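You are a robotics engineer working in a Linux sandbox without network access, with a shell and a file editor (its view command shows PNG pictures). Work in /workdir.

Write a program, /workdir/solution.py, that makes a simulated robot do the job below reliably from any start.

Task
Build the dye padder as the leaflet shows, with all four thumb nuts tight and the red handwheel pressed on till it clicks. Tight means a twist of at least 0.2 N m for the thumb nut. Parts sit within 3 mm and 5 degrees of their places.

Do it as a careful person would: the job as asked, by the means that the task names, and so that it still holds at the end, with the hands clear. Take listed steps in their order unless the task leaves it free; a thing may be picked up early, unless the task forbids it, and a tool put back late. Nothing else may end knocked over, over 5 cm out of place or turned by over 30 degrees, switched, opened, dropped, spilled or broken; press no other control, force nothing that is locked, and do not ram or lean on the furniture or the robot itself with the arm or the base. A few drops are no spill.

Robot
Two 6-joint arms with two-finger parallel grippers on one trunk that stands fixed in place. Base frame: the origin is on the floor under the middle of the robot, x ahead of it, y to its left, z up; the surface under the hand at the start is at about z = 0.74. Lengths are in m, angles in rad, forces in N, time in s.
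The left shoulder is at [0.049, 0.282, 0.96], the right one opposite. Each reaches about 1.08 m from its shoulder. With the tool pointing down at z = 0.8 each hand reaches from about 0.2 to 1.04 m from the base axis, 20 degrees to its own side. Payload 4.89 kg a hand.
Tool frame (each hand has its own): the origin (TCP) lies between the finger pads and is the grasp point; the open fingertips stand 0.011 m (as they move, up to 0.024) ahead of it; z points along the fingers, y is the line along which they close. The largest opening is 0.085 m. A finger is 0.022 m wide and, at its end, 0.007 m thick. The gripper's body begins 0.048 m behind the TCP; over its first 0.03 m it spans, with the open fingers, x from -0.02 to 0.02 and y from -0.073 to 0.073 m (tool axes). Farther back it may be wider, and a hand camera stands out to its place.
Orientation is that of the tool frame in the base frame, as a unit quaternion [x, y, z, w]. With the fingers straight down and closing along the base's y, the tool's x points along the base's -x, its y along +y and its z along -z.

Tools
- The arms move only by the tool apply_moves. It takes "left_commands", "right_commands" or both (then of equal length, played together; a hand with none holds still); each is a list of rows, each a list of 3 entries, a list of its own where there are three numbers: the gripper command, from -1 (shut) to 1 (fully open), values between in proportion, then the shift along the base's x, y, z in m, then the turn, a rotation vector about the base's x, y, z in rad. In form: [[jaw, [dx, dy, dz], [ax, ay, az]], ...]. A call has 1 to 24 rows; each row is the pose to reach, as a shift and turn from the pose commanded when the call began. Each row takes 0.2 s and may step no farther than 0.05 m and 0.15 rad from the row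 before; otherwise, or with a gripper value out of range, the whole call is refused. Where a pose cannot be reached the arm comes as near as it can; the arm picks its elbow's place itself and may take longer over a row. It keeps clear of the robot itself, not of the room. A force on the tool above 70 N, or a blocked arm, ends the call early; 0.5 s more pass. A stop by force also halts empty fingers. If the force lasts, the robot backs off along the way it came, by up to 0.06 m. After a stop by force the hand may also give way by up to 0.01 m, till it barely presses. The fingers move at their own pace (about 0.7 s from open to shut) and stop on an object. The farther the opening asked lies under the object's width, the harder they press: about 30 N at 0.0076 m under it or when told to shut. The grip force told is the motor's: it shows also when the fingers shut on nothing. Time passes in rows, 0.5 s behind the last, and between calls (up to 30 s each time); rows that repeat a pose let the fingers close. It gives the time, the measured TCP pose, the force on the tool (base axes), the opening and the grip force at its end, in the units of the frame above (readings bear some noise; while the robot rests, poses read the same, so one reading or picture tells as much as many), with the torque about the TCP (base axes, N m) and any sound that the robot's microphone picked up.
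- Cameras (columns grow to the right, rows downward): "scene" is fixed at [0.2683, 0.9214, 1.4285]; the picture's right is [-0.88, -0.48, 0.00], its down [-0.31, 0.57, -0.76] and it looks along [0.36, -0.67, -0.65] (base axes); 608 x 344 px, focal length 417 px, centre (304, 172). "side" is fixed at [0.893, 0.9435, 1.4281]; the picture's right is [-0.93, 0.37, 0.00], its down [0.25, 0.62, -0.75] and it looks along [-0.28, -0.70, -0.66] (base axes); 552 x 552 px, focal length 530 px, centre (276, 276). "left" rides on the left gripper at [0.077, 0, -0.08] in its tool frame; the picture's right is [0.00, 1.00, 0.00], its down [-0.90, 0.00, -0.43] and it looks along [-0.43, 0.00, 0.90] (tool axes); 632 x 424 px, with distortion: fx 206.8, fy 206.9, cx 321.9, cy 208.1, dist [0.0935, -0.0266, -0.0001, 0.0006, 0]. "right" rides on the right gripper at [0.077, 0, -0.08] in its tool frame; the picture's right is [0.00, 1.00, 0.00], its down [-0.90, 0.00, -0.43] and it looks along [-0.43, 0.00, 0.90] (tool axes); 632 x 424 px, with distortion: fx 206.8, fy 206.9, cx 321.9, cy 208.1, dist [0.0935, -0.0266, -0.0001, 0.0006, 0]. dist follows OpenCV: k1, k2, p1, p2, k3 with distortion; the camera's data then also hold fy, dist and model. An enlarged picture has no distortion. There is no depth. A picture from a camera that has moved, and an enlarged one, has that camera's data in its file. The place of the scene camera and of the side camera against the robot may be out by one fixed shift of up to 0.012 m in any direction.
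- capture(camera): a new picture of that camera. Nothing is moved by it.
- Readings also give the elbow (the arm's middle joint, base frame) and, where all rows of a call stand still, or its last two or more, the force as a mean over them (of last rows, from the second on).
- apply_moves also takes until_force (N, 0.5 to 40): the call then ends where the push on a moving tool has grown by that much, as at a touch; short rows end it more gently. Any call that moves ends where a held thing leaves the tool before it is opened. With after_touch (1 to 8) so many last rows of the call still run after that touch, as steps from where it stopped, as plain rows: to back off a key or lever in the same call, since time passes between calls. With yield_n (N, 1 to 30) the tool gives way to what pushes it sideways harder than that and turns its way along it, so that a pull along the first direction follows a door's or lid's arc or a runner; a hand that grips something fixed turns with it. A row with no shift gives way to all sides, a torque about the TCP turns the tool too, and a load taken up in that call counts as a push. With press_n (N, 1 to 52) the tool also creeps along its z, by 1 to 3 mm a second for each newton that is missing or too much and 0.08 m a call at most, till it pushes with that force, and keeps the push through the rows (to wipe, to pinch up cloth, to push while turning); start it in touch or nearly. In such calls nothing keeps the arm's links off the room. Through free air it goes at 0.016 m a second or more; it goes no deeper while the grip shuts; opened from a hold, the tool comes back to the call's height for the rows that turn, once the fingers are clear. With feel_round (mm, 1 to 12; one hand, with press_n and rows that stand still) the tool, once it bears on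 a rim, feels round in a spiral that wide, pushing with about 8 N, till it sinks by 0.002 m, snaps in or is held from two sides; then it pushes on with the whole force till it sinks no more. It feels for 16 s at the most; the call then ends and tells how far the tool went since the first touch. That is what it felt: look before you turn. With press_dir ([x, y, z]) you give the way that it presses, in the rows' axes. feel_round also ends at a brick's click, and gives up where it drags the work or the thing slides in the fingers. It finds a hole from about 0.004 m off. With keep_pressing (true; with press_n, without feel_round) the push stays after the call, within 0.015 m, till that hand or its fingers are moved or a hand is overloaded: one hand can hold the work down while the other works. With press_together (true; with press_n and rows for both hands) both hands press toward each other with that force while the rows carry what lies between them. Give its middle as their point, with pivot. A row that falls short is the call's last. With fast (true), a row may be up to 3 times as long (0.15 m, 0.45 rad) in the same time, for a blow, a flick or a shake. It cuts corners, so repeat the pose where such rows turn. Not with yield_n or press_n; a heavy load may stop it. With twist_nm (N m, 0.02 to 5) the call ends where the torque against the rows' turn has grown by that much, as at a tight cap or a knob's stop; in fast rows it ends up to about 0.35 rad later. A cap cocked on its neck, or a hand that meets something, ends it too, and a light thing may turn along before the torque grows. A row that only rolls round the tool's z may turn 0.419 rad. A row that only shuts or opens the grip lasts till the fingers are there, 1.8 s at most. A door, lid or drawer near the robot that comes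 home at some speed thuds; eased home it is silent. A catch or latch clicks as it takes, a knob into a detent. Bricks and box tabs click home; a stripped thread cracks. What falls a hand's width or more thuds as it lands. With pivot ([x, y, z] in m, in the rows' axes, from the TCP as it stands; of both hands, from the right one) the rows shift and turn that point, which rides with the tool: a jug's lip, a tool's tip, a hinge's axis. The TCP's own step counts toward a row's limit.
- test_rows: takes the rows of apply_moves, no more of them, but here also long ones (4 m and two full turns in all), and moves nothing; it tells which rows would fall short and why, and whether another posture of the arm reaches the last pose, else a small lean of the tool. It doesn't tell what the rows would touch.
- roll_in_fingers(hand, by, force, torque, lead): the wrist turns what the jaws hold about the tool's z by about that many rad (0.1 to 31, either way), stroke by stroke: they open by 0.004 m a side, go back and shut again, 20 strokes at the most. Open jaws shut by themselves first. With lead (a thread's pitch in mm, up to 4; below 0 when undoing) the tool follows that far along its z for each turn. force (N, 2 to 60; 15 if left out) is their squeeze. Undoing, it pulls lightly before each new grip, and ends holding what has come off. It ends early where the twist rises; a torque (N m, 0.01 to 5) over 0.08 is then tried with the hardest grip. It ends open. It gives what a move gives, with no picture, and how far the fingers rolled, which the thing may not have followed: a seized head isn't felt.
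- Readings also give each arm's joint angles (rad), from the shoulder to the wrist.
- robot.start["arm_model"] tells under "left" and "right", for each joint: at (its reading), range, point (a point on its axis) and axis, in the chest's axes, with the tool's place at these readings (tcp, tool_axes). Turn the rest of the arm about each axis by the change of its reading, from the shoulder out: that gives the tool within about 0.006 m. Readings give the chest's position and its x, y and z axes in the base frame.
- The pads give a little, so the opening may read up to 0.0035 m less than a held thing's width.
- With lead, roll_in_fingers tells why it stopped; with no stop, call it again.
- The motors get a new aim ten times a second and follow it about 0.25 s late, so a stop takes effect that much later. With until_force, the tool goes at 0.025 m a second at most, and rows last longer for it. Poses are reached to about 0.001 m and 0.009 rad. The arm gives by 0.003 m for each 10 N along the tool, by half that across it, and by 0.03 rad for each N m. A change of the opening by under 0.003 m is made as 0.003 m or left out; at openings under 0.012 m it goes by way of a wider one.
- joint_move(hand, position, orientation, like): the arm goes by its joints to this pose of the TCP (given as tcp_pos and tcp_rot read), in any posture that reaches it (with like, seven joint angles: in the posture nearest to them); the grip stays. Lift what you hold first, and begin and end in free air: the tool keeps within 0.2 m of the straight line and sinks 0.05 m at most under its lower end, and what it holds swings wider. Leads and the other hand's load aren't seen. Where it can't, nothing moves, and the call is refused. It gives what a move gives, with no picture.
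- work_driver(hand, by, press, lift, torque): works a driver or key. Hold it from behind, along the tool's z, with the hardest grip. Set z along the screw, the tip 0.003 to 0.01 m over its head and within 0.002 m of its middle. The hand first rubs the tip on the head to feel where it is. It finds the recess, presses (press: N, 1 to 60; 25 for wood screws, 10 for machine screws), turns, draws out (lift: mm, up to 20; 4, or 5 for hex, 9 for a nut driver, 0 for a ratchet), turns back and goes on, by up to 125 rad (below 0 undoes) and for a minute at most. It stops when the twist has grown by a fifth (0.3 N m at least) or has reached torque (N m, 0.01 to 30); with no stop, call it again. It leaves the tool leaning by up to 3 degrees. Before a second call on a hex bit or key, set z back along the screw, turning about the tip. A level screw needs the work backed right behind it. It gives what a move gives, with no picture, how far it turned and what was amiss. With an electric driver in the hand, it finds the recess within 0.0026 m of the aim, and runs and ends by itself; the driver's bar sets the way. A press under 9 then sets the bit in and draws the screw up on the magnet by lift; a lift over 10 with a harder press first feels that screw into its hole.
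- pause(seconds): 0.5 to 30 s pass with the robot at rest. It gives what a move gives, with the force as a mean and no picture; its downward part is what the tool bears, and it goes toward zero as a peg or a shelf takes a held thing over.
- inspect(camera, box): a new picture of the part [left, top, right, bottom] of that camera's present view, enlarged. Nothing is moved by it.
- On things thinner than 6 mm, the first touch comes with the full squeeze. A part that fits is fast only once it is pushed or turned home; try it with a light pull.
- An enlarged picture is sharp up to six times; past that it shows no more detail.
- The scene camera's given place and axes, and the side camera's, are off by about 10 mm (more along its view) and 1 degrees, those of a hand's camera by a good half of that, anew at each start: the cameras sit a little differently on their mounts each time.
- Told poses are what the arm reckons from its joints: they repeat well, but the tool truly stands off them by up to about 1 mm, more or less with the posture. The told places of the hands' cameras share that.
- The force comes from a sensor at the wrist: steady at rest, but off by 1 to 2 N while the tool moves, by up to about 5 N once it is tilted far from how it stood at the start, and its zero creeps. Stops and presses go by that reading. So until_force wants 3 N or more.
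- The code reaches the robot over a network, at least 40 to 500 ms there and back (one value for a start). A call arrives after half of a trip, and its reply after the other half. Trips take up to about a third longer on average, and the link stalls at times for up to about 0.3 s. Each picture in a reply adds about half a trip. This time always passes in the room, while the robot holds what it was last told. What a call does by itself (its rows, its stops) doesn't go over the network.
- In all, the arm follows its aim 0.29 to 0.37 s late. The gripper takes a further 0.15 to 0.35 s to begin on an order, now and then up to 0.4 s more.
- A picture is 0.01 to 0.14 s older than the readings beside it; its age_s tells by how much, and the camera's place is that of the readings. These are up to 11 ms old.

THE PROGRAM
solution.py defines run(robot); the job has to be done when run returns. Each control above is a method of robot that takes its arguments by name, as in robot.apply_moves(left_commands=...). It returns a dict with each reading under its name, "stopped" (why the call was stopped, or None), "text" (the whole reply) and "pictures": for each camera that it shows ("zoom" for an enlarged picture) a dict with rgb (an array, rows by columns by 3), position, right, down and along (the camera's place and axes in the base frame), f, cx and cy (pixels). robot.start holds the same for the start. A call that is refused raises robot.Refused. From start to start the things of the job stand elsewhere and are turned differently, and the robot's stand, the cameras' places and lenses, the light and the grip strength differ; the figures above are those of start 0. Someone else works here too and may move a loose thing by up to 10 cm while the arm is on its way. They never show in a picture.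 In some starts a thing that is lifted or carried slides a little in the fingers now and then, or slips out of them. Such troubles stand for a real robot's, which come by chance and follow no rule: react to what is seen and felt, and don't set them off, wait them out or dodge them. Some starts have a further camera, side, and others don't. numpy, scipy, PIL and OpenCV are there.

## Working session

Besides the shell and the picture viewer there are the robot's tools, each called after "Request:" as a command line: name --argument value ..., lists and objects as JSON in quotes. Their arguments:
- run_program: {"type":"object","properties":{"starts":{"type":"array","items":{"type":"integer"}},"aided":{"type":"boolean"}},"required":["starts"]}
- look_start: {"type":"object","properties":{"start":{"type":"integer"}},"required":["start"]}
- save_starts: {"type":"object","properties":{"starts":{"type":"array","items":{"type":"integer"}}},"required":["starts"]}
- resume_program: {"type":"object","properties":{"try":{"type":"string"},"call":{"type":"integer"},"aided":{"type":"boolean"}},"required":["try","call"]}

Start 0 reads:
t: 0.0
left_tcp_pos: [0.5456, 0.2466, 1.0296]
left_tcp_rot: [-0.001, 1.0, 0.0, 0.0]
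left_ft_force: [0.0, 0.0, 0.0]
left_moment: [0.0, 0.0, 0.0]
left_gripper_width: 0.0853
left_grasp_force: 0.0
left_joint angles: [0.08, 0.054, 0.0, 1.808, 1.862, 1.571, 0.08]
left_elbow: [0.082, 0.4112, 1.3838]
right_tcp_pos: [0.6837, -0.319, 1.0153]
right_tcp_rot: [-0.001, 1.0, 0.0, 0.0]
right_ft_force: [0.0, 0.0, 0.0]
right_moment: [0.0, 0.0, 0.0]
right_gripper_width: 0.0853
right_grasp_force: 0.0
right_joint angles: [-0.054, 0.333, 0.0, 1.506, 1.84, 1.571, -0.054]
right_elbow: [0.2, -0.4201, 1.3612]
chest position: [-0.0, -0.0, 0.9601]
chest axes: [[1.0, 0.0004, 0.0], [-0.0004, 1.0, 0.0], [0.0, 0.0, 1.0]]
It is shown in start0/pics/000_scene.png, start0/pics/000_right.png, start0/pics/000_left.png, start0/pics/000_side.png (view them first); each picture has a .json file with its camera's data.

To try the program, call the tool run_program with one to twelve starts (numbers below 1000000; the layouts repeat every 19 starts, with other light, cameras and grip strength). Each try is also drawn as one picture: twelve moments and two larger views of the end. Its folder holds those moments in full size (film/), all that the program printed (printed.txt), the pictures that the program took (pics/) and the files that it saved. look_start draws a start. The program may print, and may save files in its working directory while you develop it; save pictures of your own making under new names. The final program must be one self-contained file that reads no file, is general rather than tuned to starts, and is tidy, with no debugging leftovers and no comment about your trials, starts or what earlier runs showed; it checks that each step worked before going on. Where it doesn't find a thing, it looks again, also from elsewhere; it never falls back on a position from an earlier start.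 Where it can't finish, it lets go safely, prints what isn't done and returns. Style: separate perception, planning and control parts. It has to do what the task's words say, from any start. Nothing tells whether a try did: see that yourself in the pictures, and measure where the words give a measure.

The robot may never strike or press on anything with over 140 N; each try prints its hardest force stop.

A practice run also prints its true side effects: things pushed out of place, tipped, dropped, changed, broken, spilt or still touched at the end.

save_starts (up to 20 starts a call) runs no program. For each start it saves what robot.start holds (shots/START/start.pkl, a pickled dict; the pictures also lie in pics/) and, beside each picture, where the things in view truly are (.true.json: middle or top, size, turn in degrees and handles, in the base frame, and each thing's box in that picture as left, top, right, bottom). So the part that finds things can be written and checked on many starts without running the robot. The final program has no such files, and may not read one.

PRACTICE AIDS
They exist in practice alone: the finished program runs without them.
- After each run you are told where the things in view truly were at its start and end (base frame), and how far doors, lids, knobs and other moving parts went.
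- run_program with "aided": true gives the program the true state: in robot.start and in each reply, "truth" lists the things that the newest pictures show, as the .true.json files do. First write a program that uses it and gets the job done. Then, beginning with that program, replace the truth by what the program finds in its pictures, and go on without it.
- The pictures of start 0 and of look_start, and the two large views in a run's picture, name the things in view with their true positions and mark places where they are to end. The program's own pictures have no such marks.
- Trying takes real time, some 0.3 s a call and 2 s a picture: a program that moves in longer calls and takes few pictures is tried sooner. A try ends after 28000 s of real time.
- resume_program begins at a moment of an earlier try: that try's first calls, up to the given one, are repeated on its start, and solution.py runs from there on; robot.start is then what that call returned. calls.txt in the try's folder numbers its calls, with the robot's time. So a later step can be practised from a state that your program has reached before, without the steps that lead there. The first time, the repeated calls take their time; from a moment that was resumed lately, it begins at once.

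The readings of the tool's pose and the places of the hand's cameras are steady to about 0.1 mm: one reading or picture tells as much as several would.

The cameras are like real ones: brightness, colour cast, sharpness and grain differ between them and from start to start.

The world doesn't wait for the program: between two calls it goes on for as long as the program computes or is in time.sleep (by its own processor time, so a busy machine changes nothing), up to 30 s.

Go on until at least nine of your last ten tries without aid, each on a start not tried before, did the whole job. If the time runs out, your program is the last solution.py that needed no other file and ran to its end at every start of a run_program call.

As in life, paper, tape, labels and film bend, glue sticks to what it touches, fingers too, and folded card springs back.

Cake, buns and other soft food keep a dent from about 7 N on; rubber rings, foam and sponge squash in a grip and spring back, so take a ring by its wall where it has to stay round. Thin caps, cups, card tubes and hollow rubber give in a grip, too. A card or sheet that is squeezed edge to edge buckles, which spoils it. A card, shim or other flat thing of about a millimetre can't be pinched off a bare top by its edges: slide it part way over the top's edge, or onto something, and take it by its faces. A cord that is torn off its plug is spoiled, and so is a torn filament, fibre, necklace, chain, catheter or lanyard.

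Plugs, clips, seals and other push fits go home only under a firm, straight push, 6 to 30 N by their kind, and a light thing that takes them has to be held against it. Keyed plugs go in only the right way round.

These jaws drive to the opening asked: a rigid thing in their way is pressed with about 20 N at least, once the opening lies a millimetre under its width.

```bash
cd /workdir; ls -laR . | head -60; cat start0/pics/*.json | head -150; nproc; free -g
```

```text
.:
total 16
drwxr-xr-x  4 agent agent 4096 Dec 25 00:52 .
drwxr-xr-x 22 root  root  4096 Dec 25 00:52 ..
drwxr-xr-x  2 agent agent 4096 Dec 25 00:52 pics
drwxr-xr-x  3 agent agent 4096 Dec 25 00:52 start0

./pics:
total 8
drwxr-xr-x 2 agent agent 4096 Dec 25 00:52 .
drwxr-xr-x 4 agent agent 4096 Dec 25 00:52 ..

./start0:
total 12
drwxr-xr-x 3 agent agent 4096 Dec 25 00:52 .
drwxr-xr-x 4 agent agent 4096 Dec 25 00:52 ..
drwxr-xr-x 2 agent agent 4096 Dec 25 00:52 pics

./start0/pics:
total 1572
drwxr-xr-x 2 agent agent   4096 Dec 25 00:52 .
drwxr-xr-x 3 agent agent   4096 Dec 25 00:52 ..
-rw-r--r-- 1 agent agent    272 Jan  1  1970 000_left.json
-rw-r--r-- 1 agent agent 360590 Jan  1  1970 000_left.png
-rw-r--r-- 1 agent agent    276 Jan  1  1970 000_right.json
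-rw-r--r-- 1 agent agent 421277 Jan  1  1970 000_right.png
-rw-r--r-- 1 agent agent    198 Jan  1  1970 000_scene.json
-rw-r--r-- 1 agent agent 349081 Jan  1  1970 000_scene.png
-rw-r--r-- 1 agent agent    196 Jan  1  1970 000_side.json
-rw-r--r-- 1 agent agent 445967 Jan  1  1970 000_side.png
{"position": [0.4681, 0.2471, 1.1101], "right": [-0.0008, 1.0, 0.0007], "down": [0.9026, 0.0004, 0.4305], "along": [0.4305, 0.001, -0.9026], "f": 206.8, "cx": 321.9, "cy": 208.1, "fy": 206.9, "dist": [0.0935, -0.0266, -0.0001, 0.0006, 0], "model": "radial", "age_s": 0.03}{"position": [0.6064, -0.3194, 1.0946], "right": [-0.0002, 1.0, 0.0007], "down": [0.9025, -0.0001, 0.4307], "along": [0.4307, 0.0007, -0.9025], "f": 206.8, "cx": 321.9, "cy": 208.1, "fy": 206.9, "dist": [0.0935, -0.0266, -0.0001, 0.0006, 0], "model": "radial", "age_s": 0.039}{"position": [0.2683, 0.9214, 1.4285], "right": [-0.8792, -0.4765, 0.0], "down": [-0.3102, 0.5723, -0.7591], "along": [0.3617, -0.6674, -0.651], "f": 417.0, "cx": 304.0, "cy": 172.0, "age_s": 0.108}{"position": [0.893, 0.9435, 1.4281], "right": [-0.9288, 0.3707, 0.0], "down": [0.2456, 0.6154, -0.749], "along": [-0.2776, -0.6956, -0.6626], "f": 530.2, "cx": 276.0, "cy": 276.0, "age_s": 0.073}2
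               total        used        free      shared  buff/cache   available
Mem:               3           0           3           0           0           3
Swap:              0           0           0
```

View /workdir/start0/pics/000_scene.png

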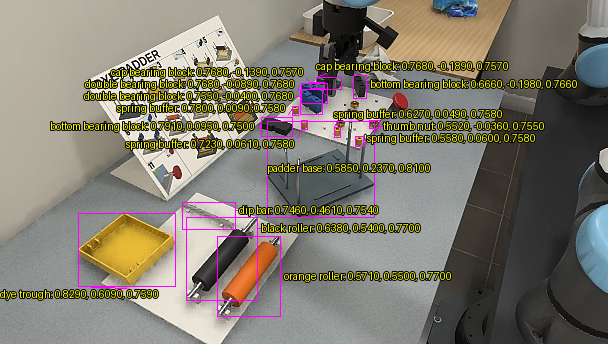

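View /workdir/start0/pics/000_side.png

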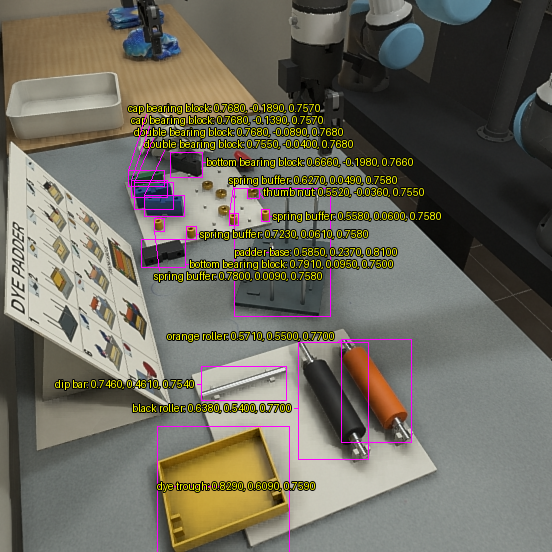

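View /workdir/start0/pics/000_left.png

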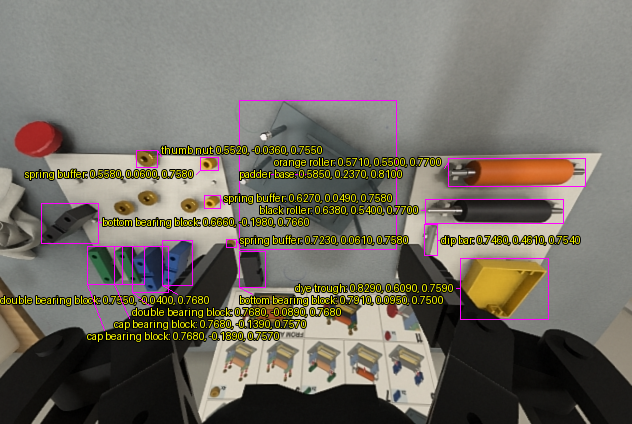

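View /workdir/start0/pics/000_right.png

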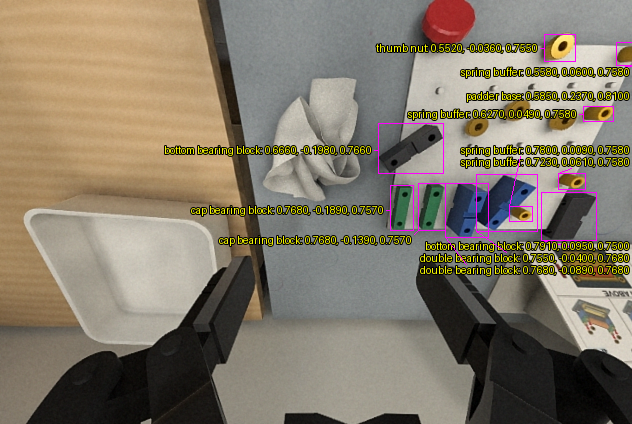

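Request:
save_starts --starts '[0,1,2,3,4,5,6,7,8,9,10,11,12,13,14,15,16,17,18]'

```text
shots/0: start.pkl, pics/000_scene.true.json, pics/000_right.true.json, pics/000_left.true.json, pics/000_side.true.json
shots/1: start.pkl, pics/000_scene.true.json, pics/000_right.true.json, pics/000_left.true.json, pics/000_side.true.json
shots/2: start.pkl, pics/000_scene.true.json, pics/000_right.true.json, pics/000_left.true.json, pics/000_side.true.json
shots/3: start.pkl, pics/000_scene.true.json, pics/000_right.true.json, pics/000_left.true.json, pics/000_side.true.json
shots/4: start.pkl, pics/000_scene.true.json, pics/000_right.true.json, pics/000_left.true.json, pics/000_side.true.json
shots/5: start.pkl, pics/000_scene.true.json, pics/000_right.true.json, pics/000_left.true.json, pics/000_side.true.json
shots/6: start.pkl, pics/000_scene.true.json, pics/000_right.true.json, pics/000_left.true.json, pics/000_side.true.json
shots/7: start.pkl, pics/000_scene.true.json, pics/000_right.true.json, pics/000_left.true.json, pics/000_side.true.json
shots/8: start.pkl, pics/000_scene.true.json, pics/000_right.true.json, pics/000_left.true.json, pics/000_side.true.json
shots/9: start.pkl, pics/000_scene.true.json, pics/000_right.true.json, pics/000_left.true.json, pics/000_side.true.json
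shots/10: start.pkl, pics/000_scene.true.json, pics/000_right.true.json, pics/000_left.true.json, pics/000_side.true.json
shots/11: start.pkl, pics/000_scene.true.json, pics/000_right.true.json, pics/000_left.true.json, pics/000_side.true.json
shots/12: start.pkl, pics/000_scene.true.json, pics/000_right.true.json, pics/000_left.true.json, pics/000_side.true.json
shots/13: start.pkl, pics/000_scene.true.json, pics/000_right.true.json, pics/000_left.true.json, pics/000_side.true.json
shots/14: start.pkl, pics/000_scene.true.json, pics/000_right.true.json, pics/000_left.true.json, pics/000_side.true.json
shots/15: start.pkl, pics/000_scene.true.json, pics/000_right.true.json, pics/000_left.true.json, pics/000_side.true.json
shots/16: start.pkl, pics/000_scene.true.json, pics/000_right.true.json, pics/000_left.true.json, pics/000_side.true.json
shots/17: start.pkl, pics/000_scene.true.json, pics/000_right.true.json, pics/000_left.true.json, pics/000_side.true.json
shots/18: start.pkl, pics/000_scene.true.json, pics/000_right.true.json, pics/000_left.true.json, pics/000_side.true.json
```

```bash
cd /workdir; ls shots/0 shots/0/pics; for f in shots/0/pics/*.true.json; do echo $f; cat $f; echo; done; python3 -c "
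import pickle
s=pickle.load(open('shots/0/start.pkl','rb'))
for k,v in s.items():
    if k!='pictures': print(k, v)
for k,v in s['pictures'].items():
    print(k, {a:(b.shape if a=='rgb' else b) for a,b in v.items()})
"; python3 -V; pip list 2>/dev/null
```

```text
shots/0:
pics
start.pkl

shots/0/pics:
000_left.json
000_left.png
000_left.true.json
000_right.json
000_right.png
000_right.true.json
000_scene.json
000_scene.png
000_scene.true.json
000_side.json
000_side.png
000_side.true.json
shots/0/pics/000_left.true.json
{"time_s": 0.0, "things": [{"name": "padder base", "centre": [0.585, 0.237, 0.81], "size": [0.206, 0.155, 0.14], "yaw": 58.0, "tilt": 0, "foot_top_z": [0.74, 0.88], "box": [239, 100, 396, 249]}, {"name": "dye trough", "centre": [0.829, 0.609, 0.759], "size": [0.146, 0.116, 0.024], "yaw": 177.0, "tilt": 5, "foot_top_z": [0.74, 0.778], "box": [460, 258, 548, 319]}, {"name": "dip bar", "centre": [0.746, 0.461, 0.754], "size": [0.012, 0.012, 0.136], "yaw": 90.0, "tilt": 90, "foot_top_z": [0.747, 0.76], "box": [424, 224, 437, 255]}, {"name": "bottom bearing block", "centre": [0.791, 0.095, 0.75], "size": [0.02, 0.08, 0.036], "yaw": -91.0, "tilt": 90, "foot_top_z": [0.74, 0.76], "box": [239, 251, 265, 287]}, {"name": "bottom bearing block", "centre": [0.666, -0.198, 0.766], "size": [0.02, 0.08, 0.036], "yaw": -144.0, "tilt": 0, "foot_top_z": [0.748, 0.784], "box": [41, 203, 98, 243]}, {"name": "double bearing block", "centre": [0.755, -0.04, 0.768], "size": [0.02, 0.08, 0.04], "yaw": -113.0, "tilt": 0, "foot_top_z": [0.748, 0.788], "box": [162, 240, 192, 285]}, {"name": "double bearing block", "centre": [0.768, -0.089, 0.768], "size": [0.02, 0.08, 0.04], "yaw": -90.0, "tilt": 0, "foot_top_z": [0.748, 0.788], "box": [132, 246, 168, 292]}, {"name": "cap bearing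 block", "centre": [0.768, -0.139, 0.757], "size": [0.02, 0.08, 0.018], "yaw": -90.0, "tilt": 0, "foot_top_z": [0.748, 0.766], "box": [114, 246, 144, 284]}, {"name": "cap bearing block", "centre": [0.768, -0.189, 0.757], "size": [0.02, 0.08, 0.018], "yaw": -90.0, "tilt": 0, "foot_top_z": [0.748, 0.766], "box": [87, 246, 122, 284]}, {"name": "black roller", "centre": [0.638, 0.54, 0.77], "size": [0.04, 0.04, 0.215], "yaw": -180.0, "tilt": 90, "foot_top_z": [0.747, 0.793], "box": [425, 199, 563, 223]}, {"name": "orange roller", "centre": [0.571, 0.55, 0.77], "size": [0.04, 0.04, 0.194], "yaw": -180.0, "tilt": 90, "foot_top_z": [0.747, 0.793], "box": [448, 158, 585, 186]}, {"name": "spring buffer", "centre": [0.723, 0.061, 0.758], "size": [0.018, 0.018, 0.02], "yaw": 73.0, "tilt": 0, "foot_top_z": [0.748, 0.768], "box": [226, 239, 236, 247]}, {"name": "spring buffer", "centre": [0.558, 0.06, 0.758], "size": [0.018, 0.018, 0.02], "yaw": 127.0, "tilt": 0, "foot_top_z": [0.748, 0.768], "box": [200, 157, 218, 170]}, {"name": "spring buffer", "centre": [0.627, 0.049, 0.758], "size": [0.018, 0.018, 0.02], "yaw": -85.0, "tilt": 0, "foot_top_z": [0.748, 0.768], "box": [204, 195, 220, 208]}, {"name": "spring buffer", "centre": [0.78, 0.009, 0.758], "size": [0.018, 0.018, 0.02], "yaw": -158.0, "tilt": 0, "foot_top_z": [0.748, 0.768]}, {"name": "thumb nut", "centre": [0.552, -0.036, 0.755], "size": [0.026, 0.026, 0.014], "yaw": 74.0, "tilt": 0, "foot_top_z": [0.748, 0.762], "box": [136, 150, 157, 167]}]}
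shots/0/pics/000_right.true.json
{"time_s": 0.0, "things": [{"name": "padder base", "centre": [0.585, 0.237, 0.81], "size": [0.206, 0.155, 0.14], "yaw": 58.0, "tilt": 0, "foot_top_z": [0.74, 0.88], "box": [636, 45, 681, 143]}, {"name": "dye trough", "centre": [0.829, 0.609, 0.759], "size": [0.146, 0.116, 0.024], "yaw": 177.0, "tilt": 5, "foot_top_z": [0.74, 0.778]}, {"name": "dip bar", "centre": [0.746, 0.461, 0.754], "size": [0.012, 0.012, 0.136], "yaw": 90.0, "tilt": 90, "foot_top_z": [0.747, 0.76]}, {"name": "bottom bearing block", "centre": [0.791, 0.095, 0.75], "size": [0.02, 0.08, 0.036], "yaw": -91.0, "tilt": 90, "foot_top_z": [0.74, 0.76], "box": [541, 192, 596, 240]}, {"name": "bottom bearing block", "centre": [0.666, -0.198, 0.766], "size": [0.02, 0.08, 0.036], "yaw": -144.0, "tilt": 0, "foot_top_z": [0.748, 0.784], "box": [378, 123, 443, 173]}, {"name": "double bearing block", "centre": [0.755, -0.04, 0.768], "size": [0.02, 0.08, 0.04], "yaw": -113.0, "tilt": 0, "foot_top_z": [0.748, 0.788], "box": [476, 174, 537, 231]}, {"name": "double bearing block", "centre": [0.768, -0.089, 0.768], "size": [0.02, 0.08, 0.04], "yaw": -90.0, "tilt": 0, "foot_top_z": [0.748, 0.788], "box": [445, 183, 488, 237]}, {"name": "cap bearing block", "centre": [0.768, -0.139, 0.757], "size": [0.02, 0.08, 0.018], "yaw": -90.0, "tilt": 0, "foot_top_z": [0.748, 0.766], "box": [418, 183, 445, 230]}, {"name": "cap bearing block", "centre": [0.768, -0.189, 0.757], "size": [0.02, 0.08, 0.018], "yaw": -90.0, "tilt": 0, "foot_top_z": [0.748, 0.766], "box": [390, 185, 413, 230]}, {"name": "black roller", "centre": [0.638, 0.54, 0.77], "size": [0.04, 0.04, 0.215], "yaw": -180.0, "tilt": 90, "foot_top_z": [0.747, 0.793]}, {"name": "orange roller", "centre": [0.571, 0.55, 0.77], "size": [0.04, 0.04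, 0.194], "yaw": -180.0, "tilt": 90, "foot_top_z": [0.747, 0.793]}, {"name": "spring buffer", "centre": [0.723, 0.061, 0.758], "size": [0.018, 0.018, 0.02], "yaw": 73.0, "tilt": 0, "foot_top_z": [0.748, 0.768], "box": [558, 173, 585, 189]}, {"name": "spring buffer", "centre": [0.558, 0.06, 0.758], "size": [0.018, 0.018, 0.02], "yaw": 127.0, "tilt": 0, "foot_top_z": [0.748, 0.768], "box": [616, 42, 649, 65]}, {"name": "spring buffer", "centre": [0.627, 0.049, 0.758], "size": [0.018, 0.018, 0.02], "yaw": -85.0, "tilt": 0, "foot_top_z": [0.748, 0.768], "box": [583, 106, 613, 121]}, {"name": "spring buffer", "centre": [0.78, 0.009, 0.758], "size": [0.018, 0.018, 0.02], "yaw": -158.0, "tilt": 0, "foot_top_z": [0.748, 0.768], "box": [509, 206, 532, 221]}, {"name": "thumb nut", "centre": [0.552, -0.036, 0.755], "size": [0.026, 0.026, 0.014], "yaw": 74.0, "tilt": 0, "foot_top_z": [0.748, 0.762], "box": [544, 34, 575, 61]}]}
shots/0/pics/000_scene.true.json
{"time_s": 0.0, "things": [{"name": "padder base", "centre": [0.585, 0.237, 0.81], "size": [0.206, 0.155, 0.14], "yaw": 58.0, "tilt": 0, "foot_top_z": [0.74, 0.88], "box": [267, 121, 374, 217]}, {"name": "dye trough", "centre": [0.829, 0.609, 0.759], "size": [0.146, 0.116, 0.024], "yaw": 177.0, "tilt": 5, "foot_top_z": [0.74, 0.778], "box": [78, 213, 175, 286]}, {"name": "dip bar", "centre": [0.746, 0.461, 0.754], "size": [0.012, 0.012, 0.136], "yaw": 90.0, "tilt": 90, "foot_top_z": [0.747, 0.76], "box": [182, 202, 235, 229]}, {"name": "bottom bearing block", "centre": [0.791, 0.095, 0.75], "size": [0.02, 0.08, 0.036], "yaw": -91.0, "tilt": 90, "foot_top_z": [0.74, 0.76], "box": [261, 117, 292, 136]}, {"name": "bottom bearing block", "centre": [0.666, -0.198, 0.766], "size": [0.02, 0.08, 0.036], "yaw": -144.0, "tilt": 0, "foot_top_z":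 [0.748, 0.784], "box": [353, 75, 366, 98]}, {"name": "double bearing block", "centre": [0.755, -0.04, 0.768], "size": [0.02, 0.08, 0.04], "yaw": -113.0, "tilt": 0, "foot_top_z": [0.748, 0.788], "box": [300, 89, 322, 114]}, {"name": "double bearing block", "centre": [0.768, -0.089, 0.768], "size": [0.02, 0.08, 0.04], "yaw": -90.0, "tilt": 0, "foot_top_z": [0.748, 0.788], "box": [301, 83, 327, 103]}, {"name": "cap bearing block", "centre": [0.768, -0.139, 0.757], "size": [0.02, 0.08, 0.018], "yaw": -90.0, "tilt": 0, "foot_top_z": [0.748, 0.766], "box": [310, 82, 324, 88]}, {"name": "cap bearing block", "centre": [0.768, -0.189, 0.757], "size": [0.02, 0.08, 0.018], "yaw": -90.0, "tilt": 0, "foot_top_z": [0.748, 0.766], "box": [316, 77, 341, 89]}, {"name": "black roller", "centre": [0.638, 0.54, 0.77], "size": [0.04, 0.04, 0.215], "yaw": -180.0, "tilt": 90, "foot_top_z": [0.747, 0.793], "box": [186, 217, 257, 300]}, {"name": "orange roller", "centre": [0.571, 0.55, 0.77], "size": [0.04, 0.04, 0.194], "yaw": -180.0, "tilt": 90, "foot_top_z": [0.747, 0.793], "box": [217, 236, 280, 316]}, {"name": "spring buffer", "centre": [0.723, 0.061, 0.758], "size": [0.018, 0.018, 0.02], "yaw": 73.0, "tilt": 0, "foot_top_z": [0.748, 0.768], "box": [301, 120, 307, 129]}, {"name": "spring buffer", "centre": [0.558, 0.06, 0.758], "size": [0.018, 0.018, 0.02], "yaw": 127.0, "tilt": 0, "foot_top_z": [0.748, 0.768], "box": [355, 136, 363, 146]}, {"name": "spring buffer", "centre": [0.627, 0.049, 0.758], "size": [0.018, 0.018, 0.02], "yaw": -85.0, "tilt": 0, "foot_top_z": [0.748, 0.768], "box": [334, 127, 340, 137]}, {"name": "spring buffer", "centre": [0.78, 0.009, 0.758], "size": [0.018, 0.018, 0.02], "yaw": -158.0, "tilt": 0, "foot_top_z": [0.748, 0.768], "box": [292, 106, 298, 115]}, {"name":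 "thumb nut", "centre": [0.552, -0.036, 0.755], "size": [0.026, 0.026, 0.014], "yaw": 74.0, "tilt": 0, "foot_top_z": [0.748, 0.762], "box": [369, 120, 379, 128]}]}
shots/0/pics/000_side.true.json
{"time_s": 0.0, "things": [{"name": "padder base", "centre": [0.585, 0.237, 0.81], "size": [0.206, 0.155, 0.14], "yaw": 58.0, "tilt": 0, "foot_top_z": [0.74, 0.88], "box": [234, 188, 330, 316]}, {"name": "dye trough", "centre": [0.829, 0.609, 0.759], "size": [0.146, 0.116, 0.024], "yaw": 177.0, "tilt": 5, "foot_top_z": [0.74, 0.778], "box": [157, 426, 289, 552]}, {"name": "dip bar", "centre": [0.746, 0.461, 0.754], "size": [0.012, 0.012, 0.136], "yaw": 90.0, "tilt": 90, "foot_top_z": [0.747, 0.76], "box": [201, 366, 286, 400]}, {"name": "bottom bearing block", "centre": [0.791, 0.095, 0.75], "size": [0.02, 0.08, 0.036], "yaw": -91.0, "tilt": 90, "foot_top_z": [0.74, 0.76], "box": [141, 239, 185, 267]}, {"name": "bottom bearing block", "centre": [0.666, -0.198, 0.766], "size": [0.02, 0.08, 0.036], "yaw": -144.0, "tilt": 0, "foot_top_z": [0.748, 0.784], "box": [170, 152, 202, 177]}, {"name": "double bearing block", "centre": [0.755, -0.04, 0.768], "size": [0.02, 0.08, 0.04], "yaw": -113.0, "tilt": 0, "foot_top_z": [0.748, 0.788], "box": [144, 195, 184, 216]}, {"name": "double bearing block", "centre": [0.768, -0.089, 0.768], "size": [0.02, 0.08, 0.04], "yaw": -90.0, "tilt": 0, "foot_top_z": [0.748, 0.788], "box": [134, 182, 173, 209]}, {"name": "cap bearing block", "centre": [0.768, -0.139, 0.757], "size": [0.02, 0.08, 0.018], "yaw": -90.0, "tilt": 0, "foot_top_z": [0.748, 0.766], "box": [131, 180, 167, 197]}, {"name": "cap bearing block", "centre": [0.768, -0.189, 0.757], "size": [0.02, 0.08, 0.018], "yaw": -90.0, "tilt": 0, "foot_top_z": [0.748, 0.766], "box": [128, 170, 164, 186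]}, {"name": "black roller", "centre": [0.638, 0.54, 0.77], "size": [0.04, 0.04, 0.215], "yaw": -180.0, "tilt": 90, "foot_top_z": [0.747, 0.793], "box": [298, 342, 368, 459]}, {"name": "orange roller", "centre": [0.571, 0.55, 0.77], "size": [0.04, 0.04, 0.194], "yaw": -180.0, "tilt": 90, "foot_top_z": [0.747, 0.793], "box": [341, 339, 411, 442]}, {"name": "spring buffer", "centre": [0.723, 0.061, 0.758], "size": [0.018, 0.018, 0.02], "yaw": 73.0, "tilt": 0, "foot_top_z": [0.748, 0.768], "box": [186, 226, 196, 239]}, {"name": "spring buffer", "centre": [0.558, 0.06, 0.758], "size": [0.018, 0.018, 0.02], "yaw": 127.0, "tilt": 0, "foot_top_z": [0.748, 0.768], "box": [261, 209, 269, 221]}, {"name": "spring buffer", "centre": [0.627, 0.049, 0.758], "size": [0.018, 0.018, 0.02], "yaw": -85.0, "tilt": 0, "foot_top_z": [0.748, 0.768], "box": [229, 213, 238, 225]}, {"name": "spring buffer", "centre": [0.78, 0.009, 0.758], "size": [0.018, 0.018, 0.02], "yaw": -158.0, "tilt": 0, "foot_top_z": [0.748, 0.768], "box": [154, 218, 164, 231]}, {"name": "thumb nut", "centre": [0.552, -0.036, 0.755], "size": [0.026, 0.026, 0.014], "yaw": 74.0, "tilt": 0, "foot_top_z": [0.748, 0.762], "box": [247, 188, 259, 198]}]}
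stopped None
text t: 0.0
left_tcp_pos: [0.5456, 0.2466, 1.0296]
left_tcp_rot: [-0.001, 1.0, 0.0, 0.0]
left_ft_force: [0.0, 0.0, 0.0]
left_moment: [0.0, 0.0, 0.0]
left_gripper_width: 0.0853
left_grasp_force: 0.0
left_joint angles: [0.08, 0.054, 0.0, 1.808, 1.862, 1.571, 0.08]
left_elbow: [0.082, 0.4112, 1.3838]
right_tcp_pos: [0.6837, -0.319, 1.0153]
right_tcp_rot: [-0.001, 1.0, 0.0, 0.0]
right_ft_force: [0.0, 0.0, 0.0]
right_moment: [0.0, 0.0, 0.0]
right_gripper_width: 0.0853
right_grasp_force: 0.0
right_joint angles: [-0.054, 0.333, 0.0, 1.506, 1.84, 1.571, -0.054]
right_elbow: [0.2, -0.4201, 1.3612]
chest position: [-0.0, -0.0, 0.9601]
chest axes: [[1.0, 0.0004, 0.0], [-0.0004, 1.0, 0.0], [0.0, 0.0, 1.0]]
t 0.0
left_tcp_pos [0.5456, 0.2466, 1.0296]
left_tcp_rot [-0.001, 1.0, 0.0, 0.0]
left_ft_force [0.0, 0.0, 0.0]
left_moment [0.0, 0.0, 0.0]
left_gripper_width 0.0853
left_grasp_force 0.0
left_joint angles [0.08, 0.054, 0.0, 1.808, 1.862, 1.571, 0.08]
left_elbow [0.082, 0.4112, 1.3838]
right_tcp_pos [0.6837, -0.319, 1.0153]
right_tcp_rot [-0.001, 1.0, 0.0, 0.0]
right_ft_force [0.0, 0.0, 0.0]
right_moment [0.0, 0.0, 0.0]
right_gripper_width 0.0853
right_grasp_force 0.0
right_joint angles [-0.054, 0.333, 0.0, 1.506, 1.84, 1.571, -0.054]
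right_elbow [0.2, -0.4201, 1.3612]
chest position [-0.0, -0.0, 0.9601]
chest axes [[1.0, 0.0004, 0.0], [-0.0004, 1.0, 0.0], [0.0, 0.0, 1.0]]
arm_model {'left': {'at': [0.08046, 0.05341, 0.0, 1.80886, 1.86209, 1.5708, 0.08116], 'range': [[-2.96706, 2.96706], [-1.65806, 1.95477], [0.0, 0.0], [0.03491, 2.86234], [-1.15192, 4.76475], [-2.96706, 2.96706], [-3.05433, 3.05433]], 'point': [[0.06, 0.42, 0.0], [0.0489, 0.2824, 0.0], [0.0489, 0.2824, 0.0], [0.082, 0.4112, 0.4244], [0.4563, 0.381, 0.3117], [0.4461, 0.2544, 0.3117], [0.5457, 0.2464, 0.2117]], 'axis': [[0.0, 0.0, -1.0], [0.0804, 0.9968, 0.0], [0.0, 0.0, 0.0], [0.0804, 0.9968, 0.0], [-0.0804, -0.9968, 0.0], [0.9968, -0.0804, -0.0002], [0.0002, 0.0001, 1.0]], 'slides': [False, False, False, False, False, False, False], 'tcp': [0.5457, 0.2464, 0.0697], 'tool_axes': [[-1.0, -0.0006, 0.0002], [-0.0006, 1.0, -0.0001], [-0.0002, -0.0001, -1.0]]}, 'right': {'at': [-0.05376, 0.33406, 0.0, 1.50587, 1.83993, 1.57097, -0.05428], 'range': [[-2.96706, 2.96706], [-1.65806, 1.95477], [0.0, 0.0], [0.03491, 2.86234], [-1.15192, 4.76475], [-2.96706, 2.96706], [-3.05433, 3.05433]], 'point': [[0.06, -0.42, 0.0], [0.0674, -0.2822, 0.0], [0.0674, -0.2822, 0.0], [0.1996, -0.4205, 0.4015], [0.5769, -0.4408, 0.2972], [0.5837, -0.314, 0.2972], [0.6836, -0.3194, 0.1972]], 'axis': [[0.0, 0.0, 1.0], [0.0537, 0.9986, 0.0], [0.0, 0.0, 0.0], [0.0537, 0.9986, 0.0], [-0.0537, -0.9986, 0.0], [-0.9986, 0.0537, 0.0], [0.0, -0.0002, -1.0]], 'slides': [False, False, False, False, False, False, False], 'tcp': [0.6836, -0.3194, 0.0552], 'tool_axes': [[-1.0, -0.0005, 0.0], [-0.0005, 1.0, -0.0002], [0.0, -0.0002, -1.0]]}}
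scene {'position': array([0.2683, 0.9214, 1.4285]), 'right': array([-0.8792, -0.4765,  0.    ]), 'down': array([-0.3102,  0.5723, -0.7591]), 'along': array([ 0.3617, -0.6674, -0.651 ]), 'f': 417.0, 'cx': 304.0, 'cy': 172.0, 'age_s': 0.108, 'rgb': (344, 608, 3)}
right {'position': array([ 0.6064, -0.3194,  1.0946]), 'right': array([-2.e-04,  1.e+00,  7.e-04]), 'down': array([ 9.025e-01, -1.000e-04,  4.307e-01]), 'along': array([ 4.307e-01,  7.000e-04, -9.025e-01]), 'f': 206.8, 'cx': 321.9, 'cy': 208.1, 'fy': 206.9, 'dist': array([ 0.0935, -0.0266, -0.0001,  0.0006,  0.    ]), 'model': 'radial', 'age_s': 0.039, 'rgb': (424, 632, 3)}
left {'position': array([0.4681, 0.2471, 1.1101]), 'right': array([-8.e-04,  1.e+00,  7.e-04]), 'down': array([9.026e-01, 4.000e-04, 4.305e-01]), 'along': array([ 0.4305,  0.001 , -0.9026]), 'f': 206.8, 'cx': 321.9, 'cy': 208.1, 'fy': 206.9, 'dist': array([ 0.0935, -0.0266, -0.0001,  0.0006,  0.    ]), 'model': 'radial', 'age_s': 0.03, 'rgb': (424, 632, 3)}
side {'position': array([0.893 , 0.9435, 1.4281]), 'right': array([-0.9288,  0.3707,  0.    ]), 'down': array([ 0.2456,  0.6154, -0.749 ]), 'along': array([-0.2776, -0.6956, -0.6626]), 'f': 530.2, 'cx': 276.0, 'cy': 276.0, 'age_s': 0.073, 'rgb': (552, 552, 3)}
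Python 3.13.15
```

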